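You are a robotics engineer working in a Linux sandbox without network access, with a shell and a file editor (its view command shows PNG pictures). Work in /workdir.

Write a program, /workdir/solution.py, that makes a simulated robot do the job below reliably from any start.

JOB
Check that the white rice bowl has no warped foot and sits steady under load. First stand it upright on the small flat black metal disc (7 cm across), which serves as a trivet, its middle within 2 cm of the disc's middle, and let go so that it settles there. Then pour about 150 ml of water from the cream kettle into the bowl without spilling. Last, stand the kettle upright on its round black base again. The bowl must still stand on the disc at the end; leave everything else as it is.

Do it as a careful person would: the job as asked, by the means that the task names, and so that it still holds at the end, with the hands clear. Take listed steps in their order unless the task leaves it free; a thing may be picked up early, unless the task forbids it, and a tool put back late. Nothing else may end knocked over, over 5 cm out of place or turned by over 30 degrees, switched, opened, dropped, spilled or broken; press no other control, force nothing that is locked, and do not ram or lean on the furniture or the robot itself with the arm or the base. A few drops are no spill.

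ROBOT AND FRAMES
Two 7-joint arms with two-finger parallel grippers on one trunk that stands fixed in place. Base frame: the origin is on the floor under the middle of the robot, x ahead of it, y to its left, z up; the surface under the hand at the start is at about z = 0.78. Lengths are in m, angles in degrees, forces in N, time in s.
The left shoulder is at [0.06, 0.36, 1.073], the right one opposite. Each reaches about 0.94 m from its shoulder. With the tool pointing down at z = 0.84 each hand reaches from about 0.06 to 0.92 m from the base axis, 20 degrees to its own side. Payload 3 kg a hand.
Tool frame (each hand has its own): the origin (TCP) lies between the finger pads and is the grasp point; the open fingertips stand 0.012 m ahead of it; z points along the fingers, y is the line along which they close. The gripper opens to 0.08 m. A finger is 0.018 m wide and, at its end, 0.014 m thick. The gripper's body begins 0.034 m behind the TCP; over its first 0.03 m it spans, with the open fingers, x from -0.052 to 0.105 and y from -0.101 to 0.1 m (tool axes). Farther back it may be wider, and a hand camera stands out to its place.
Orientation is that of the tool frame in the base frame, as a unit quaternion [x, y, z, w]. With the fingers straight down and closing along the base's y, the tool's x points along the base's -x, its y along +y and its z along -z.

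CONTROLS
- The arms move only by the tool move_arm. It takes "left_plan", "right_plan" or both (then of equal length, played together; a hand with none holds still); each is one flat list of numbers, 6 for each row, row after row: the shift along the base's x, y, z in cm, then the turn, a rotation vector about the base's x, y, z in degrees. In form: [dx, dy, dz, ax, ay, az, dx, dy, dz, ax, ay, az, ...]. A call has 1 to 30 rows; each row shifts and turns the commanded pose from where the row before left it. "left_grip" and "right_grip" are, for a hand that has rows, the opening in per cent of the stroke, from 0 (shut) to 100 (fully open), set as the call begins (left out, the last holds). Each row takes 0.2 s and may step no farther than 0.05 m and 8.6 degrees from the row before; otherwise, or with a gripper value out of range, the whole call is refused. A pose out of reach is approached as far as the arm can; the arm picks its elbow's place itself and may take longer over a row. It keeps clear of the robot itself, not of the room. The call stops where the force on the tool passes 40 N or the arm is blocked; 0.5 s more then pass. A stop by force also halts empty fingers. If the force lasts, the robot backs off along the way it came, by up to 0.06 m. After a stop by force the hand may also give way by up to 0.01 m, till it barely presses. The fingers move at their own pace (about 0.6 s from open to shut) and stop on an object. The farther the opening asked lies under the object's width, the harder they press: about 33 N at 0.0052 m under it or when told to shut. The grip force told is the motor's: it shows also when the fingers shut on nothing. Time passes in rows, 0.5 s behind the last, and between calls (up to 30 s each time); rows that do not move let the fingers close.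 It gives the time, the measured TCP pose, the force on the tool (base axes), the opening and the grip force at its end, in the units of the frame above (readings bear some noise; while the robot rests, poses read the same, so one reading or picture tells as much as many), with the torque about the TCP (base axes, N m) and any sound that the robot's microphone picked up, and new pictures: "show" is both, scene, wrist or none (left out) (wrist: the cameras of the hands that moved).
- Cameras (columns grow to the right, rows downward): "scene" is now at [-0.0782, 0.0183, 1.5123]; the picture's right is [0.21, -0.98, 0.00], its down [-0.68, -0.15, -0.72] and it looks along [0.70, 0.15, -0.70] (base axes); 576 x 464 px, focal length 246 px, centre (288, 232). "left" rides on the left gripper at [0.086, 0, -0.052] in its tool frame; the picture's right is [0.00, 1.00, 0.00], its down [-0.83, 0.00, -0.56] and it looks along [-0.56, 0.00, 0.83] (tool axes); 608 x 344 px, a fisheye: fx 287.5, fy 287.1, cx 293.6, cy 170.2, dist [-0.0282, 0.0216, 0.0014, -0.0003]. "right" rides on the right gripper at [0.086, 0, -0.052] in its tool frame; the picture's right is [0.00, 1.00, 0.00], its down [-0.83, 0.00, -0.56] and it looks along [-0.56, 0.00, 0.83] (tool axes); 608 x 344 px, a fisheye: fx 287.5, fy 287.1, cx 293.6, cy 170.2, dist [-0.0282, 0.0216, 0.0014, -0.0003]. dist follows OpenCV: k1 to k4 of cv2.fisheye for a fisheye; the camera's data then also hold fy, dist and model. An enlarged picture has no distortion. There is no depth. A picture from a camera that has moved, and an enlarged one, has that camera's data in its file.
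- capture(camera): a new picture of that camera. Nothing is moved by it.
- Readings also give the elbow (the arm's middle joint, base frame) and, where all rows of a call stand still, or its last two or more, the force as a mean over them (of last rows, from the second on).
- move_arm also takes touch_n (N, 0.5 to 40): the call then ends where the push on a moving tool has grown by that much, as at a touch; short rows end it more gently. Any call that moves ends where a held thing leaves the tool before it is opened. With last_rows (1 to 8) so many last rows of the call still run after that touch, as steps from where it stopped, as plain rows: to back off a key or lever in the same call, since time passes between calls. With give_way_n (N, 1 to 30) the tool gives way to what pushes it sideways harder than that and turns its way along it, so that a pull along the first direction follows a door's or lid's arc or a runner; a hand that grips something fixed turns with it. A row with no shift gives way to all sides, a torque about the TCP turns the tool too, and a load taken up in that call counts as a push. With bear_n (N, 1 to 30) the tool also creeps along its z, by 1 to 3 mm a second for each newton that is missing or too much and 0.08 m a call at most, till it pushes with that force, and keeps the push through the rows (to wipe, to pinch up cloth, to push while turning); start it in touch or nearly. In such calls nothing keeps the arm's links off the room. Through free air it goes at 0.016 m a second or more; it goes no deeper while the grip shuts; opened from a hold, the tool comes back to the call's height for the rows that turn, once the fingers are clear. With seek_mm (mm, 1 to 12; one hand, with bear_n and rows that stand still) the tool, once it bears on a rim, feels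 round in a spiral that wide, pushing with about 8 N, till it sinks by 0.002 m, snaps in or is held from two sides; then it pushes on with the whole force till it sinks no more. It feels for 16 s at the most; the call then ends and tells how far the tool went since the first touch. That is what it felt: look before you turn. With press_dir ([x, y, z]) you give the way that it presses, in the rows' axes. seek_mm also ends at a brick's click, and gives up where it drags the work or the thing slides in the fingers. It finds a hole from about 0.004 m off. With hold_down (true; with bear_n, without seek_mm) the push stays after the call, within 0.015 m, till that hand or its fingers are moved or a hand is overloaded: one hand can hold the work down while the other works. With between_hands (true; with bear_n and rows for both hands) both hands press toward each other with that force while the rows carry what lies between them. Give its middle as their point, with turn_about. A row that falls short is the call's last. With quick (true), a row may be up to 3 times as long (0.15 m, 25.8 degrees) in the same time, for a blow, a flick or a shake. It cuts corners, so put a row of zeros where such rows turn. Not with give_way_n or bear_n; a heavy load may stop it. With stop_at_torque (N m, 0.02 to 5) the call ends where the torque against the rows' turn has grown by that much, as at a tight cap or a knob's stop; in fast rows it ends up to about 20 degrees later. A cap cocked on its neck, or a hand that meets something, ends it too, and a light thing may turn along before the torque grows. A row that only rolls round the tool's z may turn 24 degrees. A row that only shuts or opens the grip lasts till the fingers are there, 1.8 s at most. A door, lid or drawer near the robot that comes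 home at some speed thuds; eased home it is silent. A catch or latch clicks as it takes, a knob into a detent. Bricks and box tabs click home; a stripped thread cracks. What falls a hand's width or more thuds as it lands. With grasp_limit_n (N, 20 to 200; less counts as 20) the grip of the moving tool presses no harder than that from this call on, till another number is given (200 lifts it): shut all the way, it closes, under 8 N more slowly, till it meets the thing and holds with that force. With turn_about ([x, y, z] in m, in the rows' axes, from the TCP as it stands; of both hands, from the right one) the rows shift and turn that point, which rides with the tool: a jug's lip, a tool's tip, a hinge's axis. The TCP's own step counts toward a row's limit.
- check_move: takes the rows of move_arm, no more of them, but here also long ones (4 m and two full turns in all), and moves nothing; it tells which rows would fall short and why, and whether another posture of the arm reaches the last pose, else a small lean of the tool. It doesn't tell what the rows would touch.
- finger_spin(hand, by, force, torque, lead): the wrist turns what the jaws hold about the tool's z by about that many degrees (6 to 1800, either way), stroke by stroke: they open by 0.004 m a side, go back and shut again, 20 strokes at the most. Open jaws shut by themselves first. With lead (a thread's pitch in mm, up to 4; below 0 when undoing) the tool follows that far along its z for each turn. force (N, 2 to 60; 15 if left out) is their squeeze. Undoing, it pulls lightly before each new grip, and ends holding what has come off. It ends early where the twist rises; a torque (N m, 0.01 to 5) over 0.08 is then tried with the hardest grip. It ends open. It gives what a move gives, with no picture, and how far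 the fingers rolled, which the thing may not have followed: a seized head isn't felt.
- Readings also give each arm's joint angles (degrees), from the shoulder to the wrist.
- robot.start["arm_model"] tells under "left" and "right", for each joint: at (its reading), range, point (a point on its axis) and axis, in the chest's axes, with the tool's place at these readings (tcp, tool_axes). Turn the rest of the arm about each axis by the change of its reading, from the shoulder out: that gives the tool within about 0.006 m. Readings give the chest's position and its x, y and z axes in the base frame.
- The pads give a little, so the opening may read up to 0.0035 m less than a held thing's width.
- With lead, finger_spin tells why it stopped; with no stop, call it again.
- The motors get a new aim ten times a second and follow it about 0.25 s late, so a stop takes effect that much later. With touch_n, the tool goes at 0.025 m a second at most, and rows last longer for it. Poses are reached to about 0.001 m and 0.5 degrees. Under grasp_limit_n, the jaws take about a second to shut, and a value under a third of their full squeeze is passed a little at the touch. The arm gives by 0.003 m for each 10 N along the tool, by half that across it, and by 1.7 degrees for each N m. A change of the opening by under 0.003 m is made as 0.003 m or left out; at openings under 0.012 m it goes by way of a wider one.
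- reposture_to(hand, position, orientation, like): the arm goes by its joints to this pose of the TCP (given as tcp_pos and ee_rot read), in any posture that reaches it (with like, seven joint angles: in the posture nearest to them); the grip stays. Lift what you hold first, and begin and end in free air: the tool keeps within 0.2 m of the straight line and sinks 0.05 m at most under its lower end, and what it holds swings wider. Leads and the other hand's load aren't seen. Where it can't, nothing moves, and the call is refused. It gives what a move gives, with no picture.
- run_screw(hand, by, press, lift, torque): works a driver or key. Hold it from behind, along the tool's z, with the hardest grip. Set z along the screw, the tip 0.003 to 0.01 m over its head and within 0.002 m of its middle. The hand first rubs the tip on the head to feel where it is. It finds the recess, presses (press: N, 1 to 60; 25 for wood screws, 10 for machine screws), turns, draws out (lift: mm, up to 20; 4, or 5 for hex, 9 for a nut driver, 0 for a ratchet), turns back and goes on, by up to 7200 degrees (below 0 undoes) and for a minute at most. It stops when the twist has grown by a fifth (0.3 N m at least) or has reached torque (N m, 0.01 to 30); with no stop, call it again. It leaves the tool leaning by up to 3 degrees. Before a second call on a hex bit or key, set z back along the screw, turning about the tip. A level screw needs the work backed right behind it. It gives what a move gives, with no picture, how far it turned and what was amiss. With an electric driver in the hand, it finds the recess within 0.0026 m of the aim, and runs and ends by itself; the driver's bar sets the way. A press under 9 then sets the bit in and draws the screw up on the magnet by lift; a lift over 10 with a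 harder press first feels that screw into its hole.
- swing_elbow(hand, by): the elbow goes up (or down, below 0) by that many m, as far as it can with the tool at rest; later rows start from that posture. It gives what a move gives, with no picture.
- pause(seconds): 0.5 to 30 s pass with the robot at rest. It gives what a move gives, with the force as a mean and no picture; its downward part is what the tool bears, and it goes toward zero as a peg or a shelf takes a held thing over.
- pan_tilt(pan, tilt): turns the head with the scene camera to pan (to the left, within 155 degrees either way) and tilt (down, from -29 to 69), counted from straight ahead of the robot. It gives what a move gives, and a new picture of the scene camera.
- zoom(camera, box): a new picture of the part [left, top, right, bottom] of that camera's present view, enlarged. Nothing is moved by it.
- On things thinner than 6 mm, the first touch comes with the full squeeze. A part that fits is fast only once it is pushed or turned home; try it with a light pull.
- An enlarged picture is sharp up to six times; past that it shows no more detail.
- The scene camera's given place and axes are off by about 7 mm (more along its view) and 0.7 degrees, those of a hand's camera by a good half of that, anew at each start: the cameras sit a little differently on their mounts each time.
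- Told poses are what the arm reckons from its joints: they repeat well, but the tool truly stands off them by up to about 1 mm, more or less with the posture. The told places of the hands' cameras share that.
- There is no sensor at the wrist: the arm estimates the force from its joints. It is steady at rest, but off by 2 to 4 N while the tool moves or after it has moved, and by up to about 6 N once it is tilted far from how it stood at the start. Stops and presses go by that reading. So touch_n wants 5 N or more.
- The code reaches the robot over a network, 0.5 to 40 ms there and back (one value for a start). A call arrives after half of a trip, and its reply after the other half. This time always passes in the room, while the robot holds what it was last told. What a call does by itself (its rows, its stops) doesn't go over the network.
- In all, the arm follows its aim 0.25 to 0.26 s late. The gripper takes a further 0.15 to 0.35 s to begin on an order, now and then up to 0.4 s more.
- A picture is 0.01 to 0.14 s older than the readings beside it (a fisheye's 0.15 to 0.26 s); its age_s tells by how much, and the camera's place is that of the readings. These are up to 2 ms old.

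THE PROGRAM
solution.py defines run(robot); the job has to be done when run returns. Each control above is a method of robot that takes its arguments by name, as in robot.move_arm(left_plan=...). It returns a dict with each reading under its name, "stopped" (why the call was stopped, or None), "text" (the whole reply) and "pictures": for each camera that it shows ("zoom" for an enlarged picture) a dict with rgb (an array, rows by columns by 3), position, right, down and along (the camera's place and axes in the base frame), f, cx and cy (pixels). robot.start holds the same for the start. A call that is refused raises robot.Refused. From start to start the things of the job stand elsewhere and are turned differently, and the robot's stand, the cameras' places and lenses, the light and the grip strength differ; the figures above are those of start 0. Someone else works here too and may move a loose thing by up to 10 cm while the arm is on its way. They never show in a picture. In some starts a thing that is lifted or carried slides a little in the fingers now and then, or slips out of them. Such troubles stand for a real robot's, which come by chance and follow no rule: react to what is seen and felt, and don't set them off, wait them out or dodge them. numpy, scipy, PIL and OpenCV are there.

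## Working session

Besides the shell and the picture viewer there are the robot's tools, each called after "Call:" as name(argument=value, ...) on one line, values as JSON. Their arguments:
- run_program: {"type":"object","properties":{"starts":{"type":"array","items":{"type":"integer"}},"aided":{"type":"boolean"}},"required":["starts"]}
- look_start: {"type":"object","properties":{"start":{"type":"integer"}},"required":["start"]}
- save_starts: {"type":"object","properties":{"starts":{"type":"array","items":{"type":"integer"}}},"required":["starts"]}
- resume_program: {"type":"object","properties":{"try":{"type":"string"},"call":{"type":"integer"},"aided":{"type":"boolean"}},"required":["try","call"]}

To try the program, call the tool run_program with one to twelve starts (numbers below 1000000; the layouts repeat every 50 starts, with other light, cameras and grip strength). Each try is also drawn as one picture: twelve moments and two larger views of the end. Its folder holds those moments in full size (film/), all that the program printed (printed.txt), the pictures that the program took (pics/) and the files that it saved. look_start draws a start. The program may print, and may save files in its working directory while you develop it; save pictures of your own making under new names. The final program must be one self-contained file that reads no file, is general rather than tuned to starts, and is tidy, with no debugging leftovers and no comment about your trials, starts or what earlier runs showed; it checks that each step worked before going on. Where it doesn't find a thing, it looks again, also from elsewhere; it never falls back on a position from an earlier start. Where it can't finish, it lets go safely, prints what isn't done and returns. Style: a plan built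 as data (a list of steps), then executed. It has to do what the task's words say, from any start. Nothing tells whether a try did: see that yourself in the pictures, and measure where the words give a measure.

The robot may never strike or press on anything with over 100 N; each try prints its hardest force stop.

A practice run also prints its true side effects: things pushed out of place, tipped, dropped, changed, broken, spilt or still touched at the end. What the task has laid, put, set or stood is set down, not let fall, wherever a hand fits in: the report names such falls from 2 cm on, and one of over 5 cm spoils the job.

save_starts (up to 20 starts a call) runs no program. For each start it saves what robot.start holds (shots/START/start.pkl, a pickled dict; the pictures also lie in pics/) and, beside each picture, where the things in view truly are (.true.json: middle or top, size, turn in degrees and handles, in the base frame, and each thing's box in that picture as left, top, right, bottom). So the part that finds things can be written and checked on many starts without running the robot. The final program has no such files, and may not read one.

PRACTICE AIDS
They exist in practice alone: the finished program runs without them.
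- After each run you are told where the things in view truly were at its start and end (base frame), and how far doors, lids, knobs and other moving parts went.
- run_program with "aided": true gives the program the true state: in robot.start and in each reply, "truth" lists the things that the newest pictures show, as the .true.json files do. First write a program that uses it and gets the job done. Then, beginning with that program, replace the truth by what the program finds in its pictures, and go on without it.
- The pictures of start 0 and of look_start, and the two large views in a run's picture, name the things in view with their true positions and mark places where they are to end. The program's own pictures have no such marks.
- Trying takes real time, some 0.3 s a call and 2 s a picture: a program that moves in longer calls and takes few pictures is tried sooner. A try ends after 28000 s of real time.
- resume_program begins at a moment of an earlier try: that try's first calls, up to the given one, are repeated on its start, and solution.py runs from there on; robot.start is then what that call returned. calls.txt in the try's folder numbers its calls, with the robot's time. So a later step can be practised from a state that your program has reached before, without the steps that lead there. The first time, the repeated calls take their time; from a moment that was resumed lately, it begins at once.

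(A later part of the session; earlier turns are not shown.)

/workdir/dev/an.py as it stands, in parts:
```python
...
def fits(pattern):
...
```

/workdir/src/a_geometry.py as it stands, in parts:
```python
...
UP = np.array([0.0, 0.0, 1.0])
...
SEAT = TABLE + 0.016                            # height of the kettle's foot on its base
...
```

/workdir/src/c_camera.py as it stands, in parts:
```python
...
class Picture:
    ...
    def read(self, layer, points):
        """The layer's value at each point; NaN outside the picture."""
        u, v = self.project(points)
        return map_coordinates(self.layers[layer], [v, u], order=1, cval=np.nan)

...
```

```bash
cd /workdir && cat src/c_*.py src/d_*.py
```

```text
# ---------------------------------------------------------------- pictures and outline fitting

class Picture:
    """A picture whose layers are read at points in space."""

    def __init__(self, data, shift=0):
        self.data = data
        self.eye = np.array(data["position"]) + shift
        self.axes = np.array([data["right"], data["down"], data["along"]])
        rgb = cv2.GaussianBlur(np.asarray(data["rgb"], np.float32), (0, 0), 0.6)
        grey, logs = rgb.mean(2), np.log(cv2.GaussianBlur(rgb, (0, 0), 0.8) + 20)
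        self.layers = {"bright": grey / np.percentile(grey, 80), "red": logs[..., 0],
                       "warm": logs[..., 0] - logs[..., 2], "green": logs[..., 1] - logs[..., ::2].mean(2)}

    def project(self, points):
        data = self.data
        x, y, z = np.moveaxis((points - self.eye) @ self.axes.T, -1, 0)
        if data.get("model") == "fisheye":
            out = np.hypot(x, y) + 1e-9
            angle = np.arctan2(out, z)
            scale = angle * np.polyval([*data["dist"][::-1], 1], angle ** 2) / out
        else:
            scale = 1 / np.maximum(z, 1e-3)
        return data["cx"] + data["f"] * x * scale, data["cy"] + data.get("fy", data["f"]) * y * scale

    def read(self, layer, points):
        """The layer's value at each point; NaN outside the picture."""
        u, v = self.project(points)
        return map_coordinates(self.layers[layer], [v, u], order=1, cval=np.nan)

    def box(self, centre, radius):
        """The part of the picture that holds a ball."""
        u, v = self.project(centre)
        half = radius * self.data["f"] / ((centre - self.eye) @ self.axes[2])
        height, width = self.layers["bright"].shape
        box = np.clip([u - 1.25 * half, v - half, u + 1.25 * half, v + half], 0, [width, height] * 2)
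        return [int(edge) for edge in box]


def polyline(corners, count):
    """Evenly spaced points along a line through the corners, and its direction at them."""
    corners = np.array(corners, float)
    run = np.concatenate([[0], np.cumsum(np.linalg.norm(np.diff(corners, axis=0), axis=1))])
    at = (np.arange(count) + 0.5) / count * run[-1]
    before, after = (np.stack([np.interp(at + d, run, c) for c in corners.T], 1) for d in (-5e-4, 5e-4))
    return (before + after) / 2, after - before


def edge(corners, count, eye, inside):
    """Points along a line, and the normals that lead away from the inside as the eye sees it."""
    points, tangents = polyline(corners, count)
    normals = unit(np.cross(tangents, points - eye))
    return points, normals * np.sign((normals * (points - inside)).sum(1, keepdims=True))


def circle(radius, z, eye, count):
    return edge(ring(radius, z, 60)[np.arange(61) % 60], count, eye, z * UP)


def silhouette(profile, eye, count):
    """The outline of a convex round body, given as (radius, height) pairs."""
    points = np.concatenate([ring(r, z, 60) for r, z in profile])
    view = unit(points.mean(0) - eye)
    across = np.linalg.svd(view[None])[2][1:]
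    flat = (points - eye) @ across.T / ((points - eye) @ view)[:, None]
    hull = cv2.convexHull(np.float32(1000 * flat), returnPoints=False)[:, 0]
    return edge(points[np.append(hull, hull[0])], count, eye, points.mean(0))


def where(outline, keep):
    chosen = keep(outline[0])
    return outline[0][chosen], outline[1][chosen]


def fit(picture, model, pose, spans, widths=(0.005, 0.002, 0.0007)):
    """Lays a model on a picture, from coarse to fine. model(eye) lists (outline, layer, step of the
    layer along the normals); pose(*offsets) places it, for offsets within the spans. Returns the
    best pose and how well it matches, up to 1."""
    spans = np.array(spans, float)
    best, reach, free = 0 * spans, spans, np.count_nonzero(spans)
    for width in widths:
        p, R = pose(*best)
        eye = (picture.eye - p) @ R
        edges = model(eye)
        width = max(width, 1.3 * np.linalg.norm(eye) / picture.data["f"])

        def placed(points, offsets):
            p, R = pose(*offsets)
            return p[..., None, :] + points @ R.swapaxes(-1, -2)

        def match(*offsets):
            votes = np.concatenate([np.tanh((picture.read(layer, placed(points + width * normals, offsets))
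                                             - picture.read(layer, placed(points - width * normals, offsets))) / step)
                                    for (points, normals), layer, step in edges], 1)
            return np.nansum(votes, 1) / np.maximum(np.isfinite(votes).sum(1), 0.6 * votes.shape[1])

        bounds = np.stack([np.maximum(best - reach, -spans), np.minimum(best + reach, spans)], 1)
        best, quality = search(match, bounds, 50 * free, 3 * free + 4, best)
        # The next round keeps each offset to where it moves the outline by a few widths.
        rays = unit(placed(edges[0][0][0], (best + np.vstack([0 * spans, np.diag(spans)])).T) - picture.eye)
        moved = np.linalg.norm(rays[1:] - rays[0], axis=-1).mean(1) * np.linalg.norm(eye)
        reach = spans / np.maximum(moved / (2 * width), 1)
    return (*pose(*best), quality)
# ---------------------------------------------------------------- how the things look
# Each model is given about the middle of the thing's foot, the kettle's with its spout along x.

POOL = np.array([(0.024, 0.054, 5), (0.0348, 0.045, 26), (0.0466, 0.033, 88), (0.0514, 0.0275, 129),
                 (0.0546, 0.0216, 180), (0.0585, 0.012, 272)]).T    # radius, depth under the rim, ml
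HANDLE = [(-0.068, 0, 0.178), (-0.1, 0, 0.181), (-0.113, 0, 0.173), (-0.121, 0, 0.162),
          (-0.126, 0, 0.065), (-0.117, 0, 0.0515), (-0.105, 0, 0.044), (-0.084, 0, 0.04)]
SWITCH = np.array([(0.107, -0.013, 0.022), (0.1255, -0.013, 0.021), (0.1255, 0.013, 0.021),
                   (0.107, 0.013, 0.022)]) @ spin(2, 120).T


def pads_model(eye):
    """The dark pads of the open fingers, in the tool frame."""
    corners = np.array([(0.009, 0.0405, 0.0089), (0.009, 0.0495, 0.0089), (0.009, 0.0495, -0.0056),
                        (0.009, 0.0396, -0.0146), (0.009, 0.0346, -0.0146)])
    return [(edge(corners * (1, side, 1), 30, eye, (0.009, 0.04 * side, -0.005)), "bright", 0.4) for side in (1, -1)]


def bowl_model(eye):
    """Bluer inside than the counter, with a bright band for a rim."""
    outer, inner = circle(0.0652, 0.062, eye, 50), circle(0.0615, 0.061, eye, 50)
    return [(outer, "warm", 0.04), (outer, "bright", -0.08), (inner, "bright", 0.08)]


def disc_model(eye):
    return [(silhouette([(0.034, 0.007), (0.0347, 0.0127), (0.004, DISC_HEIGHT)], eye, 50), "bright", 0.5)]


def base_model(eye):
    """The front of the base, which a kettle on it does not hide."""
    outline = silhouette([(0.0885, -0.014), (0.0885, 0.005)], eye, 70)
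    return [(where(outline, lambda p: p @ unit(eye * (1, 1, 0)) > -0.02), "bright", 0.5)]


def kettle_model(eye):
    """Both sides of the handle, the flanks, the lid, the black band round the foot and the switch."""
    bar, along = polyline(HANDLE, 36)
    across = unit(np.cross(along, bar - eye))
    body = silhouette([(0.08, 0.02), (0.061, 0.19)], eye, 70)
    return [((bar + 0.012 * across, across), "bright", 0.3), ((bar - 0.012 * across, -across), "bright", 0.3),
            (where(body, lambda p: abs(p[:, 2] - 0.105) < 0.078), "warm", -0.1),
            (silhouette([(0.0595, 0.1978), (0.045, 0.2035), (0.02, 0.208)], eye, 50), "bright", 0.3),
            (where(circle(0.08, 0.02, eye, 60), lambda p: p @ unit(eye * (1, 1, 0)) > 0.04), "bright", -0.4),
            (edge(SWITCH, 12, eye, SWITCH.mean(0)), "bright", 0.3)]


def mount_error(picture, tool):
    """How far a hand camera sits from its told place (tool frame), by where it sees its own fingers."""
    p, R = tool
    seen, _, quality = fit(picture, pads_model, lambda *shift: (p - vectors(*shift) @ R.T, R), [0.012] * 3)
    return (p - seen) @ R if quality > 0.4 else np.zeros(3)


# Each thing's model, the least match that counts, and the height and radius of a ball round it.
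LOOKS = {"bowl": (bowl_model, 0.27, 0.055, 0.08), "disc": (disc_model, 0.48, 0.01, 0.06),
         "base": (base_model, 0.35, 0.0, 0.11), "kettle": (kettle_model, 0.3, 0.11, 0.15)}


def best_match(name, picture, place, reach, depth=0, tip=0, yaw=0, turn=0):
    """The pose of a thing within reach of the place, and how well it matches. It may also be nearer
    or farther by depth, tipped by tip, and turned from yaw by turn."""
    model, _, height, _ = LOOKS[name]
    view = unit(place + height * UP - picture.eye)

    def pose(dx, dy, along, about_x, about_y, by):
        R = spin(0, about_x) @ spin(1, about_y) @ spin(2, yaw + by)
        return place + vectors(dx, dy, height) + np.multiply.outer(along, view) - height * R[..., 2], R
    return fit(picture, model, pose, [reach, reach, depth, tip, tip, turn])


def best_of(matches):
    return max(matches, key=lambda match: match[2])


def accepted(name, match, visible=1.0):
    p, R, quality = match
    if quality < visible * LOOKS[name][1]:
        raise Trouble(f"the {name} is not where it should be")
    return p, R


def locate(name, picture, place, reach, visible=1.0, **freedom):
    return accepted(name, best_match(name, picture, place, reach, **freedom), visible)


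def held_bowl(picture, tool, roll):
    """The pose of the bowl in the hand whose camera took the picture. It may have swung or slid."""
    wall, axes = pinch_pose(np.zeros(3), 0, roll)

    def pose(swung, leaning, dy, dz):
        R = tool[1] @ spin(1, swung) @ spin(0, leaning) @ axes.T
        return tool[0] + vectors(0.0, dy, dz) @ tool[1].T - R @ wall, R
    return accepted("bowl", fit(picture, bowl_model, pose, [25, 6, 0.002, 0.01], (0.002, 0.001, 0.0007)), 0.6)


def held_kettle(picture, tool, quick=False):
    """How the kettle hangs in the hand whose camera took the picture: its pose in the tool frame."""
    def pose(lean, slide, swivel, roll, dy, dz):
        p, R = hooked_kettle(lean, slide, swivel, roll)
        return tool[0] + (p + vectors(0.0, dy, dz)) @ tool[1].T, tool[1] @ R
    spans = [22, 0.045, 10] + ([0, 0, 0] if quick else [8, 0.004, 0.006])
    p, R = accepted("kettle", best_of(fit(picture, kettle_model, pose, spans) for _ in range(1 if quick else 3)), 0.5)
    return (p - tool[0]) @ tool[1], tool[1].T @ R


def water_in(picture, bowl):
    """The ml in a bowl at that pose, by the width of the bluer pool in it."""
    axis = bowl[1][:, 2]
    rim = bowl[0] + BOWL_HEIGHT * axis
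    warm, red = (picture.read(layer, rim + ring(0.057, 0, 90)) for layer in ("warm", "red"))
    covered = (picture.layers["warm"] > np.nanpercentile(warm, 25) + 0.1) | (
        picture.layers["red"] < np.nanpercentile(red, 60) - 0.7)
    picture.layers["pool"] = np.where(cv2.dilate(np.uint8(covered), np.ones((7, 7))), np.nan,
                                      cv2.GaussianBlur(picture.layers["warm"], (0, 0), 1.2))

    def votes(radius, dx, dy, width):
        centre = rim + 0.035 * (axis - UP) + vectors(dx, dy, 0.0) - np.interp(radius, *POOL[:2])[:, None] * axis
        outer, inner = (centre[:, None] + ring(1, 0, 90) * (radius + d)[:, None, None] for d in (width, -width))
        rays = picture.eye - outer
        through = outer + rays * ((rim - outer) @ axis / (rays @ axis))[..., None]
        step = np.tanh((picture.read("pool", outer) - picture.read("pool", inner)) / 0.04)
        return np.where(np.linalg.norm(through - rim, axis=-1) < 0.06, step, np.nan)

    def match(*pool):
        both = np.concatenate([votes(*pool, width) for width in (0.001, 0.0025)], 1)
        return np.nansum(both, 1) / np.maximum(np.isfinite(both).sum(1), 60)

    if np.isfinite(votes(np.array([0.052]), 0.0, 0.0, 0.001)).mean() < 0.2:
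        raise Trouble("the inside of the bowl is hidden")
    best, quality = search(match, [POOL[0, [0, -1]], (-0.0015, 0.0015), (-0.0015, 0.0015)], 100, 6)
    return np.interp(best[0], POOL[0], POOL[2]) if quality > 0.35 else 0.0


# Where, seen along x, a thing shows (1) or does not show (-1) a kind of colour.
SIGNS = {
    "bowl": [("pale", 1, ring(0.048, 0.058, 10)), ("pale", 1, ring(0.02, 0.05, 4)), ("pale", -1, ring(0.088, 0.05, 14))],
    "disc": [("dark", 1, ring(0.02, 0.014, 8)), ("dark", -1, ring(0.052, 0.008, 14))],
    "kettle": [("cream", 1, np.concatenate([ring(0.03, z, 4) for z in (0.04, 0.08, 0.12)])),
               ("cream", -1, np.array([(0, y, z) for y in (-0.095, 0.095) for z in (0.06, 0.14)])),
               ("dark", 1, ring(0.085, 0.015, 12)[4:9]), ("dark", 1, ring(0.03, 0.215, 5))],
    "urn": [("dark", 1, ring(0.11, 0.02, 18)[6:13]), ("dark", 1, ring(0.11, 0.07, 18)[6:13]),
            ("dark", -1, ring(0.15, 0.0, 18)[6:13]), ("dark", -1, ring(0.11, 0.14, 18)[7:12])]}


class Overview:
    """A picture of the whole counter, sorted by colour against the counter's own."""
    CORNER, CELL = np.array([0.26, -0.7, TABLE]), 0.008

    def __init__(self, picture):
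        self.picture = picture
        self.grid = self.CORNER + self.CELL * vectors(*np.indices((90, 190)), 0)
        counter = {name: np.nanmedian(picture.read(name, self.grid[10:60, 50:140])) for name in picture.layers}
        bright = picture.layers["bright"] / counter["bright"]
        warm, green = (picture.layers[name] - counter[name] for name in ("warm", "green"))
        cream = (bright > 0.55) & (abs(warm - 0.27) < 0.17) & (abs(green) < 0.1)
        kinds = {"dark": bright < 0.45, "cream": cream,
                 "pale": (bright > 0.7) & (abs(warm + 0.11) < 0.088) & (abs(green) < 0.04),
                 "plain": (abs(bright - 1) < 0.25) & (np.hypot(warm, green) < 0.06),
                 "coloured": (np.hypot(warm, 1.5 * green) > 0.25) & ~cream}
        picture.layers.update({name: np.float32(mask) for name, mask in kinds.items()})

    def candidates(self, name, count=3):
        """The places on the counter that look most like the thing's foot, best first."""
        places = self.grid[:, :165].reshape(-1, 3)
        facing = spin(2, bearing(places - self.picture.eye)).swapaxes(1, 2)
        score = sum(sign * np.nan_to_num(self.picture.read(kind, places[:, None] + points @ facing)).mean(1)
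                    for kind, sign, points in SIGNS[name])
        for _ in range(count):
            best = places[score.argmax()]
            near = np.linalg.norm(places - best, axis=1) < 0.06
            yield places[near & (score > score.max() - 0.1)].mean(0)
            score[near] = -9

    def clutter(self):
        """Distance function of the coloured things of about a mug's height."""
        taken = np.all([self.picture.read("coloured", self.grid + z * UP) > 0.5 for z in (0.02, 0.06)], 0)
        on_counter = np.maximum.accumulate(self.picture.read("plain", self.grid) > 0.9)
        free = distance_transform_edt(~(taken & on_counter)) * self.CELL
        cells = lambda x, y: [(x - self.CORNER[0]) / self.CELL, (y - self.CORNER[1]) / self.CELL]
        return prism(lambda x, y: map_coordinates(free, cells(x, y), order=1, mode="nearest"), TABLE + 0.1)
```

```bash
cd /workdir && cat src/e_*.py src/f_*.py
```

```text
# ---------------------------------------------------------------- the robot

HEAD_DEPTH = 0.08


def rows_through(poses, step, turn):
    rows = []
    for (p0, R0), (p, R) in zip(poses, poses[1:]):
        rotation = Rotation.from_matrix(R @ R0.T).as_rotvec(degrees=True)
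        count = int(max(np.linalg.norm(p - p0) / step, np.linalg.norm(rotation) / turn)) + 1
        rows += [np.concatenate([100 * (p - p0), rotation]) / count] * count
    return rows


class Rig:
    """The robot and its latest readings."""

    def __init__(self, robot):
        self.robot, self.readings = robot, robot.start
        self.arms = {hand: Arm(robot.start, hand) for hand in HANDS}
        self.mounts = {hand: mount_error(Picture(robot.start["pictures"][hand]), self.pose(hand)) for hand in HANDS}
        self.head, self.head_error = None, np.zeros(3)

    def pose(self, hand):
        turn = Rotation.from_quat(self.readings[hand + "_ee_rot"])
        return np.array(self.readings[hand + "_tcp_pos"]), turn.as_matrix()

    def posture(self, hand):
        return np.radians(self.readings[hand + "_joint angles"])

    def opening(self, hand):
        return self.readings[hand + "_opening"]

    def play(self, hand, rows, grip=None, **options):
        """Plays rows. Tells whether a touch ended them; any other stop is trouble."""
        if grip is not None:
            options[hand + "_grip"] = grip
        for first in range(0, len(rows), 30):
            plan = {hand + "_plan": np.ravel(rows[first:first + 30]).tolist()}
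            self.readings = self.robot.move_arm(**plan, **options)
            stopped = self.readings["stopped"]
            if stopped and "as was asked" in stopped:
                return True
            if stopped:
                raise Trouble(f"the {hand} arm stopped: {stopped}")
        return False

    def move(self, hand, *poses, step=0.03, turn=6, **options):
        """Goes straight from pose to pose, by at most step and turn a row. Tells whether a touch ended it."""
        touched = self.play(hand, rows_through((self.pose(hand), *poses), step, turn), **options)
        if not touched and np.linalg.norm(self.pose(hand)[0] - poses[-1][0]) > 0.02:
            raise OutOfReach(f"the {hand} hand fell short of its aim")
        return touched

    def reaches(self, hand, poses):
        rows = rows_through((self.pose(hand), *poses), np.inf, np.inf)
        with suppress(self.robot.Refused):
            return "fall short" not in self.robot.check_move(**{hand + "_plan": np.ravel(rows).tolist()})["text"]

    def grip(self, hand, percent, **options):
        self.play(hand, np.zeros((9, 6)), grip=percent, **options)
        return self.opening(hand)

    def rest(self, seconds):
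        self.readings = self.robot.pause(seconds=seconds)

    def picture(self, hand):
        return Picture(self.readings["pictures"][hand], self.pose(hand)[1] @ self.mounts[hand])

    def look(self, hand):
        self.play(hand, np.zeros((2, 6)), show="wrist")
        return self.picture(hand)

    def turn_head(self, pan, down):
        self.readings = self.robot.pan_tilt(pan=pan, tilt=down)
        self.head = Picture(self.readings["pictures"]["scene"], self.head_error)

    def zoom(self, centre, radius):
        """An enlarged head picture of a ball in space."""
        reply = self.robot.zoom(camera="scene", box=self.head.box(centre, radius))
        return Picture(reply["pictures"]["zoom"], self.head_error)

    def spot(self, name, place, reach, yaws=(0,), **freedom):
        """The pose of a thing near the place and at its height, by the head. The head's own place is
        least sure along its view, so the distance comes from that height and not from the thing's size."""
        height, size = LOOKS[name][2:]
        picture = self.zoom(place + height * UP, size + reach)
        p, R = accepted(name, best_of(best_match(name, picture, place, reach, HEAD_DEPTH, yaw=yaw, **freedom) for yaw in yaws))
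        ray = p + height * R[:, 2] - picture.eye
        return p + ray * (place[2] - p[2]) / ray[2], R

    def true_head(self, error):
        """Corrects the head camera's place by how far a hand found a thing from where the head saw it."""
        self.head_error = self.head_error + error
        self.head = Picture(self.head.data, self.head_error)
# ---------------------------------------------------------------- routes
# A route is a list of legs (poses, shape of the hand and its load, obstacles). Its free
# parameters are chosen by simulating the arm along it.

CARRY_HEIGHT = 0.03
HOOK_BACK = 0.075
LONGEST_STROKE = 38


def kettle_obstacles(foot):
    return [post(foot, 0.135, SEAT + 0.175), post(foot, 0.06, SEAT + 0.2)]


def bowl_obstacle(foot):
    return post(foot, BOWL_RADIUS, foot[2] + BOWL_HEIGHT)


def sight(place, eye, first):
    """The head's line of sight to a place, as an obstacle that begins some way from it."""
    view = unit(eye - place)
    return cluster(rods((place + first * view, place + 0.7 * view, 0.025, 14)))


def bowl_route(scene, hand, roll, yaw, last_yaw, detour):
    pinch = pinch_pose(scene.bowl, yaw, roll)
    lifted = pinch_pose(at_height(scene.bowl, TABLE + CARRY_HEIGHT), yaw, roll)
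    over, R = pinch_pose(at_height(scene.disc, TABLE + CARRY_HEIGHT), last_yaw, roll)
    beside = over - 0.06 * R[..., 0]            # from here the camera sees the disc past the bowl
    midway = (lifted[0] + beside) / 2 + np.cross(UP, beside - lifted[0]) * np.asarray(detour)[..., None]
    around = [COUNTER, scene.clutter, *kettle_obstacles(scene.kettle)]
    return [([raised(pinch, 0.2)], OPEN_HAND, around),
            ([pinch], PALM, around),
            ([lifted, (midway, tool_axes((yaw + last_yaw) / 2, PINCH_DIP, roll)), (beside, R)], bowl_in_hand(roll), around),
            ([(over, R)], bowl_in_hand(roll), around),
            ([raised((over, R), 0.2), home_pose(hand)], OPEN_HAND, around)]


BOWL_BOUNDS = [(-75, 75), (-100, 100), (-0.4, 0.4)]


def twist_route(scene, hand, by, yaw, dip):
    """Turns the kettle on its base by the lid's knob, in strokes that the wrist can make."""
    count = int(np.ceil(abs(by) / LONGEST_STROKE))
    strokes = [[knob_pose(scene.kettle, scene.spout + by / count * (k + s), yaw + by / count * (s - 0.5), dip)
                for s in np.linspace(0, 1, 4)] for k in range(count)]
    over = at_height(scene.kettle, SEAT + KNOB_HEIGHT + 0.15) - 0.09 * heading(yaw)
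    around = [COUNTER, scene.clutter, *kettle_obstacles(scene.kettle)]
    return [([(over, strokes[0][0][1]), backed(strokes[0][0], 0.05)], OPEN_HAND, around[:2]),
            *[(stroke, PALM, around) for stroke in strokes],
            ([backed(strokes[-1][-1], 0.05), (over, strokes[-1][-1][1]), home_pose(hand)], OPEN_HAND, around[:2])]


TWIST_BOUNDS = [(-70, 70), (50, 88)]


def kettle_route(scene, hand, spout, x, y, z, yaw, dip, wait_x, wait_y, wait_z, wait_yaw, last_turn):
    hook = hook_pose(scene.kettle, spout)
    ready, wedged = backed(hook, HOOK_BACK), (hook[0], tool_axes(spout, -WEDGED))
    waiting = vectors(wait_x, wait_y, wait_z), tool_axes(wait_yaw, 20)
    pouring = [pour_pose(scene.bowl, wait_yaw + last_turn, d, usual_hang(d)) for d in (35, 55, 70, 82, 94, 101)]
    around = [COUNTER, scene.clutter, bowl_obstacle(scene.bowl)]
    watched = around[:2] + [sight(scene.bowl + 0.04 * UP, scene.eye, 0.2)]
    return [([(vectors(x, y, z), tool_axes(yaw, dip)), raised(ready, 0.15)], OPEN_HAND,
             around + kettle_obstacles(scene.kettle)),
            ([ready, hook, wedged], PALM, around),
            ([raised(wedged, 0.04), backed(raised(hook, 0.1), 0.04)], PALM, around),
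            ([waiting], kettle_in_hand(0), around),
            ([waiting], kettle_in_hand(0), [sight(scene.kettle, scene.eye, 0.05)]),
            (pouring[:1], kettle_in_hand(0), around),
            (pouring[1:2], kettle_in_hand(0), watched),
            (pouring[2:4], kettle_in_hand(75), watched),
            (pouring[4:], kettle_in_hand(94), watched)]


KETTLE_BOUNDS = [(-50, 50), (0.3, 0.65), (-0.4, 0.4), (1.1, 1.35), (-100, 100), (20, 70),
                 (0.36, 0.72), (-0.4, 0.45), (1.05, 1.3), (-100, 100), (-100, 100)]


def best_route(rig, scene, route, choices, bounds, count=40, rounds=3, price=lambda *free: 0):
    """Tries each choice (a hand and fixed arguments), and again while no route has room to spare.
    Returns the arguments of the best route that the arm can follow."""
    found = []
    for least_margin in (0.01, 0.005, 0, -0.02):
        for hand, *fixed in choices:
            other = HANDS[hand == "left"]
            room = KEEP_OUT + [post(scene.urn, 0.16, TABLE + 0.44), *rig.arms[other].obstacles(rig.posture(other))]

            def trial(*free):
                result = Trial(rig.arms[hand], rig.posture(hand), len(free[0]))
                for poses, shape, obstacles in route(scene, hand, *fixed, *free):
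                    result.through(poses, shape, room + obstacles)
                return result

            free = search(lambda *x: -trial(*x).cost - price(*x), bounds, count, rounds)[0]
            arguments, result = (hand, *fixed, *free), trial(*free[:, None])
            if rig.reaches(hand, [pose for leg in route(scene, *arguments) for pose in leg[0]]):
                found.append((-result.cost[0] - price(*free), result.margin[0], arguments))
        if found and max(found)[1] > least_margin:
            return max(found)[2]
    raise Trouble("no free route for either arm")
```

```bash
cd /workdir && cat src/g_*.py
```

```text
# ---------------------------------------------------------------- the job

WANTED_ML, SHORT_ML = 150, 138
STOP_LEVELS = [135, 158, 158]       # a first, rippled pool looks smaller than it is; the others top it up
HEAD_POSES = [(5, 45), (25, 50), (-15, 50), (5, 62)]


class Job:
    """The steps of the job. Each checks its own result and raises Trouble if it is not there."""

    def __init__(self, robot):
        self.rig = Rig(robot)
        self.scene = SimpleNamespace()
        self.hand, self.route, self.load = None, None, None
        self.trail = []                 # the working hand's way back to its home pose
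        self.covered = False            # whether the bowl has been let go over the disc
        self.placed = False             # whether it stands well on it
        self.seated = True              # whether the kettle stands well on its base
        self.water, self.tilts = 0.0, []

    def go(self, *poses, **options):
        self.trail += [self.rig.pose(self.hand), *poses[:-1]]
        return self.rig.move(self.hand, *poses, **options)

    def go_back(self, mark=0, **options):
        if self.trail[mark:]:
            self.rig.move(self.hand, *self.trail[mark:][::-1], **options)
            del self.trail[mark:]

    def reach(self, pose, name):
        if self.go(pose, step=0.01, touch_n=8):
            raise Trouble(f"the hand touched something on its way to the {name}")

    def let_go(self):
        """Sets down what the hand holds, where it came from, and takes the hand home."""
        if self.load == "kettle":
            self.lower_kettle()
        elif self.load == "bowl":
            if self.rig.opening(self.hand) > 0.002:
                self.go_back(self.mark, step=0.02, turn=4)
                self.lower_bowl(raised(self.rig.pose(self.hand), -CARRY_HEIGHT - 0.005))
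            self.release_bowl()
        elif self.trail:
            self.rig.grip(self.hand, 60)
        while self.trail:
            with suppress(OutOfReach):
                self.rig.move(self.hand, self.trail.pop())

    # ------------------------------------------------------------ looking round

    def clear_view(self):
        for hand in HANDS:
            p, home = self.rig.pose(hand)[0], home_pose(hand)
            if apart(p, home[0]) > 0.02:
                self.rig.move(hand, (np.array([0.38, p[1], home[0][2]]), home[1]), home, step=0.04)

    def find(self, view, name, z, **freedom):
        """The pose of a thing at the first likely place that a close look bears out."""
        for place in view.candidates(name):
            with suppress(Trouble):
                return self.rig.spot(name, at_height(place, z), 0.04, **freedom)

    def bowl_stands(self):
        """Whether the head still sees the bowl where it was stood on the disc."""
        with suppress(Trouble):
            return apart(self.rig.spot("bowl", self.scene.bowl, 0.02, tip=10)[0], self.scene.bowl) < 0.012

    def survey(self):
        rig, scene = self.rig, self.scene
        for pan, down in HEAD_POSES:
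            rig.turn_head(pan, down)
            view = Overview(rig.head)
            self.placed = self.placed and self.bowl_stands()
            if not self.placed:
                disc = self.find(view, "disc", TABLE)
                bowl = self.find(view, "bowl", TABLE + (0 if disc else DISC_HEIGHT), tip=12 * self.covered)
                if not bowl or not (disc or self.covered):
                    continue
                scene.bowl, scene.disc = bowl[0], at_height((disc or bowl)[0], TABLE)
            kettle = self.find(view, "kettle", SEAT, yaws=range(0, 360, 60), turn=35)
            if kettle:
                self.see_kettle(kettle)
                scene.urn, scene.clutter, scene.eye = next(view.candidates("urn")), view.clutter(), rig.head.eye
                return
        raise Trouble("the bowl, the disc or the kettle is not to be seen")

    def see_kettle(self, pose):
        self.scene.kettle, self.scene.spout = pose[0], bearing(pose[1][:, 0])

    def look_at_kettle(self, reach, turn):
        picture = self.rig.look(self.hand)
        self.see_kettle(locate("kettle", picture, self.scene.kettle, reach, 0.6, yaw=self.scene.spout, turn=turn))
        return picture

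    # ------------------------------------------------------------ the bowl

    def pick_bowl(self):
        rig, scene = self.rig, self.scene
        self.route = best_route(rig, scene, bowl_route, [(h, roll) for h in HANDS for roll in (90, -90)], BOWL_BOUNDS)
        self.hand, roll, yaw = self.route[:3]
        pinch = pinch_pose(scene.bowl, yaw, roll)
        wall = pinch[0] - scene.bowl
        self.go(raised(pinch, 0.2), backed(pinch, 0.11), grip=50)
        error = locate("bowl", rig.look(self.hand), scene.bowl, 0.06, tip=12 * self.covered)[0] - scene.bowl
        self.go(backed(pinch_pose(scene.bowl + error, yaw, roll), 0.045))
        foot, axes = locate("bowl", rig.look(self.hand), scene.bowl + error, 0.015, depth=0.015, tip=12)
        rig.true_head(at_height(error, 0))
        scene.bowl, scene.disc = foot + axes @ wall - wall, scene.disc + at_height(error, 0)
        self.reach(pinch_pose(scene.bowl, yaw, roll), "bowl")
        if not 0.002 < rig.grip(self.hand, 0) < 0.012:
            raise Trouble("the fingers missed the bowl's wall")
        self.load, self.mark = "bowl", len(self.trail)
        rig.move(self.hand, raised(rig.pose(self.hand), CARRY_HEIGHT), step=0.01)

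    def over_disc(self, picture):
        """The tool's pose that holds the bowl level over the disc, however it hangs in the fingers."""
        p, R = self.rig.pose(self.hand)
        if self.rig.opening(self.hand) < 0.002:
            raise Trouble("the bowl has slipped out of the fingers")
        foot, axes = held_bowl(picture, (p, R), self.route[1])
        level = swing(axes[:, 2], UP)
        return at_height(self.scene.disc, TABLE + CARRY_HEIGHT) + level @ (p - foot), level @ R

    def lower_bowl(self, down):
        """Lowers the bowl till it bears on something. Tells how far above the aim that was."""
        self.rig.move(self.hand, down, step=0.003, touch_n=5)
        return self.rig.pose(self.hand)[0][2] - down[0][2]

    def release_bowl(self):
        rig, hand = self.rig, self.hand
        there = rig.pose(hand)
        rig.grip(hand, 40)
        self.load = None
        self.trail[1:] = [raised(there, 0.2)]
        rig.move(hand, backed(there, 0.04), step=0.012)
        rig.move(hand, backed(there, 0.11))

    def place_bowl(self):
        rig, scene, hand = self.rig, self.scene, self.hand
        self.go(*bowl_route(scene, *self.route)[2][0][1:], step=0.02, turn=4)
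        picture = rig.look(hand)
        scene.disc = locate("disc", picture, scene.disc, 0.06, visible=0.7)[0]
        self.go(self.over_disc(picture), step=0.012, turn=3)
        over = self.over_disc(rig.look(hand))
        self.go(over, step=0.012, turn=3)
        self.covered = True
        height = self.lower_bowl(raised(over, -CARRY_HEIGHT))
        self.release_bowl()
        scene.bowl, axes = locate("bowl", rig.look(hand), scene.disc + DISC_HEIGHT * UP, 0.025, depth=0.02, tip=15)
        if apart(scene.bowl, scene.disc) > 0.012 or tilt(axes) > 10 or height < 0.006:
            raise Trouble("the bowl does not stand well on the disc")
        self.go_back()
        rig.true_head(scene.bowl - rig.spot("bowl", scene.bowl, 0.03, tip=10)[0])
        self.placed = True

    # ------------------------------------------------------------ the kettle

    def turn_kettle(self):
        rig, scene = self.rig, self.scene
        if not self.placed:
            raise Trouble("the bowl has left its place on the disc")

        self.bowl_seen = locate("bowl", rig.zoom(scene.bowl + 0.04 * UP, 0.1), scene.bowl, 0.015, depth=HEAD_DEPTH, tip=10)

        def price(spout, *free):
            twisting = np.abs(wrap(spout - scene.spout)) * (1 if self.seated else 100)
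            return 0.001 * (twisting + np.abs(free[-2] - spout) + np.abs(free[-1]))
        self.route = best_route(rig, scene, kettle_route, [(hand,) for hand in HANDS], KETTLE_BOUNDS, 160, 12, price)
        for _ in range(3):
            by = wrap(self.route[1] - scene.spout)
            if abs(by) < 8 or not self.seated:
                return
            self.twist(1.05 * by)
            self.see_kettle(rig.spot("kettle", scene.kettle, 0.03, [scene.spout + by], turn=40))
        raise Trouble("the kettle does not turn on its base")

    def twist(self, by):
        rig, scene = self.rig, self.scene
        route = best_route(rig, scene, twist_route, [(hand, by) for hand in HANDS], TWIST_BOUNDS)
        self.hand = route[0]
        for k, reach in enumerate((0.04, 0.012)):
            self.go(twist_route(scene, *route)[0][0][k], grip=60)
            self.look_at_kettle(reach, 0)
        _, *strokes, (_, away, _) = [poses for poses, _, _ in twist_route(scene, *route)]
        for first, *arc in strokes:
            rig.move(self.hand, raised(rig.pose(self.hand), 0.008), backed(first, 0.012))
            self.reach(first, "lid's knob")
            if not 0.015 < rig.grip(self.hand, 0) < 0.03:
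                raise Trouble("the fingers missed the lid's knob")
            self.trail[1:] = [away, backed(arc[-1], 0.05)]
            rig.move(self.hand, *arc, turn=4)
            rig.grip(self.hand, 60)
        self.go_back()

    def lift_kettle(self):
        rig, scene = self.rig, self.scene
        hand = self.hand = self.route[0]
        self.base_seen = rig.spot("base", scene.kettle, 0.03)[0]
        self.go(*kettle_route(scene, hand, scene.spout, *self.route[2:])[0][0], grip=70)
        self.look_at_kettle(0.04, 15)
        self.go(backed(hook_pose(scene.kettle, scene.spout), HOOK_BACK))
        scene.base = locate("base", self.look_at_kettle(0.012, 6), scene.kettle, 0.03, visible=0.6)[0]
        self.reach(hook_pose(scene.kettle, scene.spout), "handle")
        rig.grip(hand, 0, grasp_limit_n=20, give_way_n=6)
        if rig.grip(hand, 0, grasp_limit_n=200) > 0.004:
            raise Trouble("the fingers did not shut behind the handle")
        self.load, self.mark = "kettle", len(self.trail)
        self.seated = False
        wedged = rig.pose(hand)[0], tool_axes(scene.spout, -WEDGED)
        rig.move(hand, wedged, raised(wedged, 0.04), step=0.006, turn=1.5)
        if self.kettle_foot()[2] < SEAT + 0.02:
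            raise Trouble("the kettle has slid in the hand")
        rig.move(hand, kettle_route(scene, hand, scene.spout, *self.route[2:])[2][0][-1], step=0.02, turn=3)

    def kettle_foot(self):
        picture = self.rig.look(self.hand)
        p, R = self.rig.pose(self.hand)
        self.hang = held_kettle(picture, (p, R))
        return p + R @ self.hang[0]

    def carry_kettle(self):
        scene = self.scene
        self.go(*kettle_route(scene, self.hand, scene.spout, *self.route[2:])[3][0], step=0.02, turn=3)
        self.kettle_foot()
        self.tip(35, step=0.02, turn=3)

    def tip(self, dip, **pace):
        """Tips the hand with the kettle's lip over the bowl, and notes how far the kettle was tipped before."""
        rig, hand = self.rig, self.hand
        self.tilts[len(self.trail):] = []
        self.tilts += [tilt(rig.pose(hand)[1] @ self.hang[1])] * (len(self.trail) + 1 - len(self.tilts))
        self.go(pour_pose(self.scene.bowl, sum(self.route[-2:]), dip, self.hang), show="wrist", **pace)
        self.hang = held_kettle(rig.picture(hand), rig.pose(hand), quick=True)

    def gauge(self):
        return water_in(self.rig.zoom(self.scene.bowl + 0.04 * UP, 0.1), self.bowl_seen)

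    def pour_to(self, level, dry_dip):
        """Tips the kettle on whenever the water runs too slowly, till the pool is about to reach the level.
        No water is expected short of dry_dip."""
        rig, hand = self.rig, self.hand
        flow, settled = 0, True
        while self.water + flow < level:
            dip, missing, then = dip_of(rig.pose(hand)[1]), level - self.water, rig.readings["t"]
            if flow > missing / 6 or not settled:
                settled = True
                rig.rest(0.5)
            elif dip < LAST_DIP:
                settled = self.water == 0
                self.tip(dip + np.clip(max(dry_dip - dip, missing / 45), 0.8, 3), step=0.01, turn=1.5)
            else:
                return
            lapse = rig.readings["t"] - then
            water = self.gauge() or self.water + flow * lapse
            flow, self.water = (flow + (water - self.water) / lapse) / 2, water

    def pour(self):
        rig, hand = self.rig, self.hand
        self.tip(46, step=0.015, turn=2)
        self.follow_bowl()
        dry_dip = 0
        for level in STOP_LEVELS:
            self.pour_to(level, dry_dip)
            dry_dip = dip_of(rig.pose(hand)[1]) - 2
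            low = np.flatnonzero(np.array(self.tilts) < tilt(rig.pose(hand)[1] @ self.hang[1]) - 5)
            self.go_back(low[-1], step=0.02, turn=3.5)
            rig.rest(0.5)
            self.kettle_foot()
            self.water = self.gauge()
            if self.water >= SHORT_ML:
                return
        raise Trouble(f"only {self.water:.0f} ml are in the bowl")

    def follow_bowl(self):
        """Makes sure that the bowl has not stirred since the head saw it unhidden."""
        foot, axes = self.bowl_seen
        picture = self.rig.zoom(foot + 0.04 * UP, 0.1)
        accepted("bowl", fit(picture, bowl_model, lambda dx, dy: (foot + vectors(dx, dy, 0.0), axes), [0.002] * 2), 0.7)

    def lower_kettle(self):
        """Stands the held kettle on its base, lets go and backs off."""
        rig, hand, scene = self.rig, self.hand, self.scene
        self.go_back(self.mark, step=0.02, turn=3)
        for height, pace in ((0.02, {"step": 0.012}), (-0.015, {"step": 0.003, "touch_n": 12})):
            self.kettle_foot()
            R = swing(rig.pose(hand)[1] @ self.hang[1][:, 2], UP) @ rig.pose(hand)[1]
            p = scene.base + height * UP - R @ self.hang[0]
            rig.move(hand, (at_height(p, max(p[2], rig.pose(hand)[0][2] - 0.05)), R), (p, R), turn=2, **pace)
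        hook = rig.pose(hand)[0], tool_axes(scene.spout, 0)
        rig.move(hand, hook, turn=1.5)
        rig.grip(hand, 70)
        self.load = None
        del self.trail[self.mark - 1:]
        rig.move(hand, backed(hook, HOOK_BACK), step=0.012)

    def return_kettle(self):
        rig, scene = self.rig, self.scene
        if len(self.trail) > self.mark + 1:
            self.go_back(self.mark + 1, step=0.02, turn=3.5)
            with suppress(Trouble):
                shift = rig.spot("base", self.base_seen, 0.11)[0] - self.base_seen
                scene.base = scene.base + shift * (np.linalg.norm(shift) > 0.004)
        self.lower_kettle()
        scene.kettle = scene.base
        picture = self.look_at_kettle(0.02, 8)
        if apart(scene.kettle, locate("base", picture, scene.base, 0.02, visible=0.6)[0]) > 0.008:
            raise Trouble("the kettle does not stand well on its base")
        self.seated = True
        self.go_back()

    def check_end(self):
        if not self.placed:
            raise Trouble("the bowl has left its place on the disc")


def always(job):
    return True


def bowl_astray(job):
    return not job.placed


def water_short(job):
    return job.water < SHORT_ML


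def kettle_wanted(job):
    return water_short(job) or not job.seated


PLAN = [  # what is to be done, how, and when it is still needed
    ("clear the view of the counter", Job.clear_view, always),
    ("find the things", Job.survey, bowl_astray),
    ("pick up the bowl", Job.pick_bowl, bowl_astray),
    ("stand the bowl on the disc", Job.place_bowl, bowl_astray),
    ("look at the things again", Job.survey, always),
    ("turn the kettle's handle toward a hand", Job.turn_kettle, kettle_wanted),
    ("lift the kettle", Job.lift_kettle, kettle_wanted),
    ("carry the kettle to the bowl", Job.carry_kettle, water_short),
    ("pour 150 ml into the bowl", Job.pour, water_short),
    ("stand the kettle on its base", Job.return_kettle, lambda job: not job.seated),
    ("look at the result", Job.survey, always),
    ("check that the bowl still stands on the disc", Job.check_end, always),
]


def run(robot):
    job = Job(robot)
    for _ in range(6):
        try:
            for name, step, needed in PLAN:
                if needed(job):
                    step(job)
            print(f"Done: the bowl stands on the disc with about {job.water:.0f} ml, the kettle on its base.")
            return
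        except (Trouble, robot.Refused) as trouble:
            print(f"Could not {name}: {trouble}.")
        try:
            job.let_go()
        except (Trouble, robot.Refused) as trouble:
            print(f"Could not take the hand back: {trouble}.")
            break
    print("Not done:", name)
```

```bash
cd /workdir && cat dev/s2.py dev/plan4.py dev/an.py dev/rep.py; ls runs | tail -30
```

```text
exec(open('/workdir/dev/an.py').read())
for pat in sys.argv[1:]:
    E=fits(pat)
    for run in sorted({e['run'] for e in E}):
        R=[e for e in E if e['run']==run]; G=log(run); T=R[-1]['T']; out=run
        if T:
            b,d,k,kb=(T.get(n) for n in('rice bowl','burner cap','kettle','kettle base'))
            foot=np.array(k['handles'][0])-0.125*heading(k['yaw'])
            out+=' bowl %.0fmm/%d° kettle %smm/%d° z%.3f'%(1000*apart(b['centre'],d['centre']),b['tilt'],'%.0f'%(1000*apart(foot,kb['centre'])) if kb else '?',k['tilt'],k['centre'][2])
        W=[e for e in R if e['tag']=='water']
        st=[i for i,e in enumerate(W) if 'pour_to' not in e['line']]
        f=lambda e:'None' if e['result'] is None else '%.0f'%e['result']
        def dp(e):
            h=min(HANDS,key=lambda h:e['rd'][h+'_tcp_pos'][2]); return dip_of(tool(e['rd'],h)[1])
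        on=next((e for e in W if e['result']),None)
        if on: out+=' onset d%.0f/%s'%(dp(on),on['T']['kettle']['tilt'] if T else '')
        out+=' '+' ; '.join('%s d%.0f => %s'%(','.join(f(e) for e in W[max(i-4,0):i]),dp(W[i-1]),f(W[i])) for i in st)
        out+=' | '+' '.join(n[1][0]+':'+n[2][0]+('%.0f'%n[3][0] if n[1][0]!='b' else '') for n in G['notes'] if len(n)==4)
        kq=[e['q'] for e in R if 'pour_to' in e['line'] and 'q' in e]
        if kq: out+=' kq%.2f'%min(kq)
        print(out)
        for e in R:
            if 'q' in e and e['hand'] and 'pour_to' not in e['line'] and (np.abs(e['err']).max()>0.007 or e['q']<0.25): print('   ',show(e))
            if 'q' in e and not e['hand'] and 'find' not in e['line'] and e['q']<0.4: print('   ',show(e))
exec(open('/workdir/dev/plan3.py').read().split("if __name__")[0].replace('''src.replace("    _, margin, arguments = max(found)"''','''src.replace("XXXX"'''))
_max=max
def max(*a,**k):
    r=_max(*a,**k)
    if len(a)==1 and isinstance(r,tuple): globals()['LM']=' '.join('%s%.0f'%(f[2][0][0],1000*f[1]) for f in a[0])+' ->%s%.0f'%(r[2][0][0],1000*r[1])
    return r
for s in map(int,sys.argv[1:]):
    rig,L,sc=scene_of(s); rig.reaches=lambda *a:True; t0=time.time(); out='%d %s %s'%(s,L['D'][:2].round(2),L['K'][:2].round(2))
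    try:
        a=best_route(rig,sc,kettle_route,[(h,) for h in HANDS],KETTLE_BOUNDS,160,12,lambda spout,*f:0.001*(abs(wrap(spout-90))+abs(f[-2]-spout)+abs(f[-1]))); out+=' K: '+LM+' %.0f'%a[1]
        t=best_route(rig,sc,twist_route,[(h,1.05*(a[1]-90)) for h in HANDS],TWIST_BOUNDS); out+=' | T: '+LM+str(np.round(t[2:]))
    except Trouble as e: out+=' TROUBLE '+LM
    sc.bowl=at_height(L['B'],TABLE)
    try: best_route(rig,sc,bowl_route,[(h, roll) for h in HANDS for roll in (90, -90)], BOWL_BOUNDS); out+=' | B: '+LM.split()[-1]
    except Trouble as e: out+=' BOWL TROUBLE '+LM
    print(out,'%.0fs'%(time.time()-t0),flush=True)
exec(open('/workdir/dev/v0.py').read())
import os
MODELS=lambda t:globals()[t+'_model']
class Lazy(Picture):
    def __init__(s,data,eye,axes): s.data,s.eye,s.axes=data,eye,axes
    def __getattr__(s,n):
        if n!='layers': raise AttributeError(n)
        s.layers=Picture(s.data).layers; return s.layers
def fits(pattern):
    out=[]
    for d in sorted(glob.glob(f'/workdir/runs/{pattern}*')):
        name=os.path.basename(d)
        try: G=log(name)
        except Exception: continue
        cache={}
        for i,e in enumerate(G['log']):
            if 'axes' not in e: continue
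            k=id(e['pic'])
            if k not in cache:
                P=Lazy(e['pic'],e['eye'],e['axes']); cache[k]=P
            e['P']=cache[k]; e['run']=name; e['i']=i; e['hand']=e['pic'].get('model')=='fisheye'; T=e['T']; out.append(e)
            if e['tag']=='water' or not T: continue
            p,R,e['q']=e['result']; n={'bowl':'rice bowl','disc':'burner cap','base':'kettle base','kettle':'kettle'}[e['tag']]
            if n not in T: e['err']=np.full(3,np.nan); e['tilt']=-1; continue
            t=T[n]; c=np.array(t['centre']); e['tilt']=t['tilt']; e['true']=c
            if e['tag']=='bowl': e['err']=p+R@(0.0315*UP)-c
            elif e['tag']=='kettle': e['err']=p+R@BAR-np.array(t['handles'][0]); e['dyaw']=wrap(bearing(R[:,0])-t['yaw']-180); e['true']=np.array(t['handles'][0])-0.125*heading(t['yaw'])-0.113*UP
            else: e['err']=(p-c)*(1,1,0)
    return out
def show(e): return '%s %2d %-24s %-6s %s n%d q%.2f err %-16s tilt %4.1f/%d%s'%(e['run'][:3]+e['run'][9:].rjust(4),e['i'],e['line'][-24:],e['tag'],'H' if e['hand'] else 'z',np.count_nonzero(e['spans']),e['q'],' '.join('%4.0f'%x for x in e['err']*1000),tilt(e['result'][1]),e['tilt'],' yaw %.1f'%e['dyaw'] if 'dyaw' in e else '')
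def sheet(E,cols=4,w=460,h=300,crop=False):
    mont([fitsq(overlay(e['P'],MODELS(e['tag']),*e['result'][:2],2,crop),w,h) for e in E],'/tmp/m.png',cols,labels=['%s %d %.2f'%(e['run'][9:],e['i'],e['q']) for e in E])
exec(open('/workdir/dev/an.py').read())
for pat in sys.argv[1:]:
    E=fits(pat)
    for run in sorted({e['run'] for e in E}):
        print(run,log(run)['notes']); W=[]; last=None
        for e in [e for e in E if e['run']==run]:
            if e['tag']=='water':
                h=min(HANDS,key=lambda h:e['rd'][h+'_tcp_pos'][2]); R=tool(e['rd'],h)[1]
                W.append('%.0fs d%.0f/%d %s'%(e['rd']['t'],np.degrees(np.arctan2(-R[2,2],R[2,0])),e['T']['kettle']['tilt'] if e['T'] else 0,'None' if e['result'] is None else '%.0f'%e['result']))
            elif 'pour_to' in e['line']: W.append('(%.0f q%.2f)'%(tilt(e['result'][1]),e['result'][2]))
            elif 'find' not in e['line'] and 'pour_to' not in e['line'] and 'q' in e: print(show(e))
        print(' '.join(w+(' |' if w[0]!='(' else '') for w in W))
022_start115
022_start119
022_start121
022_start138
023_start103
024_start133
025_start126
026_start121
026_start125
026_start126
026_start133
027_start126
027_start133
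028_start100
028_start101
028_start102
028_start104
028_start105
028_start106
028_start107
028_start108
029_start105
030_start105
030_start109
030_start113
030_start121
030_start125
030_start137
031_start121
032_start121
```

```bash
cd /workdir && export OMP_NUM_THREADS=1 && cat > dev/h1.py <<'E'
exec(open('/workdir/dev/an.py').read())
def proj(p,eye,h,z):
    ray=p+h*UP-eye; return p+ray*(z-p[2])/ray[2]
for pat in sys.argv[1:]:
    E=fits(pat)
    for run in sorted({e['run'] for e in E}):
        R=[e for e in E if e['run']==run]
        b=next((e for e in R if e['line']=='place_bowl' and not e['hand']),None)
        if not b: continue
        hb=[e for e in R if e['line']=='place_bowl' and e['hand'] and e['i']<b['i']][-1]
        K=[e for e in R if e['tag']=='kettle' and e['i']>b['i'] and 'find' in e['line']][:6]
        k=max(K,key=lambda e:e['q'])
        told=np.array(k['pic']['position']); sh=k['eye']-told
        kraw=k['result'][0]-sh; braw=b['result'][0]-(b['eye']-np.array(b['pic']['position']))
        true=k['true']; e3=hb['result'][0]-braw
        print(run,'raw',np.round(1000*(proj(kraw,told,0.11,SEAT)-true)[:2]),'now',np.round(1000*(proj(k['result'][0],k['eye'],0.11,SEAT)-true)[:2]),'3D',np.round(1000*(proj(kraw+e3,told+e3,0.11,SEAT)-true)[:2]),'free',np.round(1000*(kraw+e3-true)),'e3',np.round(1000*e3),'yaw %.1f'%k['dyaw'],'head',b['rd']['head pan, tilt'],k['rd']['head pan, tilt'])
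E
python dev/h1.py 027 028 030
```

```text
027_start126 raw [-9.  6.] now [ 0. 20.] 3D [12.  7.] free [3. 8. 7.] e3 [-1.  3. 16.] yaw 1.3 head [5.0, 45.1] [5.0, 45.1]
027_start133 raw [-1.  6.] now [1. 3.] 3D [-1.  3.] free [ 3.  2. -2.] e3 [ 4. -4. -2.] yaw 0.4 head [5.1, 44.9] [5.1, 44.9]
028_start100 raw [14.  1.] now [-2.  1.] 3D [-1.  0.] free [-5.  0.  2.] e3 [-17.  -0.   1.] yaw -0.5 head [5.0, 45.0] [5.0, 45.0]
028_start101 raw [ 3. -5.] now [-6.  6.] 3D [ 2. -1.] free [-6.  0.  5.] e3 [-15.   6.  10.] yaw 0.4 head [5.1, 45.0] [5.1, 45.0]
028_start102 raw [ 5. -1.] now [5. 3.] 3D [0. 6.] free [ 1.  6. -1.] e3 [ 5.  5. -8.] yaw 0.5 head [5.0, 44.9] [5.0, 44.9]
028_start104 raw [20. -6.] now [10. -4.] 3D [-2.  1.] free [ 3. -0. -3.] e3 [  1.  -2. -16.] yaw 0.4 head [5.0, 45.0] [5.0, 45.0]
028_start105 raw [-27.   8.] now [-19.  12.] 3D [-11.   7.] free [-3.  5. -5.] e3 [-1.  4. 12.] yaw -1.1 head [4.9, 45.0] [4.9, 45.0]
028_start106 raw [10.  9.] now [12.  3.] 3D [-2.  9.] free [ 5.  8. -5.] e3 [ 14.  -5. -17.] yaw 0.7 head [5.0, 45.0] [5.0, 45.0]
028_start107 raw [ 5. -1.] now [-5. -1.] 3D [-8.  4.] free [-3.  3. -3.] e3 [-5.  3. -5.] yaw -0.2 head [5.0, 45.0] [5.0, 45.0]
028_start108 raw [ 5. 13.] now [10. -1.] 3D [1. 6.] free [0. 6. 1.] e3 [ 12. -10. -10.] yaw 0.7 head [5.1, 45.0] [5.1, 45.0]
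030_start105 raw [-27.   8.] now [-18.  13.] 3D [-12.   9.] free [ 1.  5. -9.] e3 [2. 5. 9.] yaw -1.3 head [5.1, 45.1] [5.1, 45.1]
030_start109 raw [14.  5.] now [11. -6.] 3D [ 4. -1.] free [-4. -1.  5.] e3 [ 3. -7. -7.] yaw 0.8 head [5.0, 45.1] [5.0, 45.1]
030_start113 raw [21. -3.] now [15. -1.] 3D [12.  3.] free [3. 6. 5.] e3 [-2.  4. -5.] yaw 1.6 head [5.0, 44.9] [5.0, 44.9]
030_start121 raw [47. -9.] now [26. -2.] 3D [3. 5.] free [2. 6. 1.] e3 [  3.   0. -31.] yaw 1.3 head [4.9, 45.1] [4.9, 45.1]
030_start125 raw [ 7. -4.] now [ 3. -4.] 3D [-4.  0.] free [-0. -1. -3.] e3 [  7.  -2. -12.] yaw -0.7 head [5.0, 44.9] [5.0, 44.9]
030_start137 raw [-17.  10.] now [-9.  5.] 3D [-10.   5.] free [ 2.  1. -9.] e3 [ 9. -6. -1.] yaw -0.1 head [4.9, 45.1] [4.9, 45.1]
```

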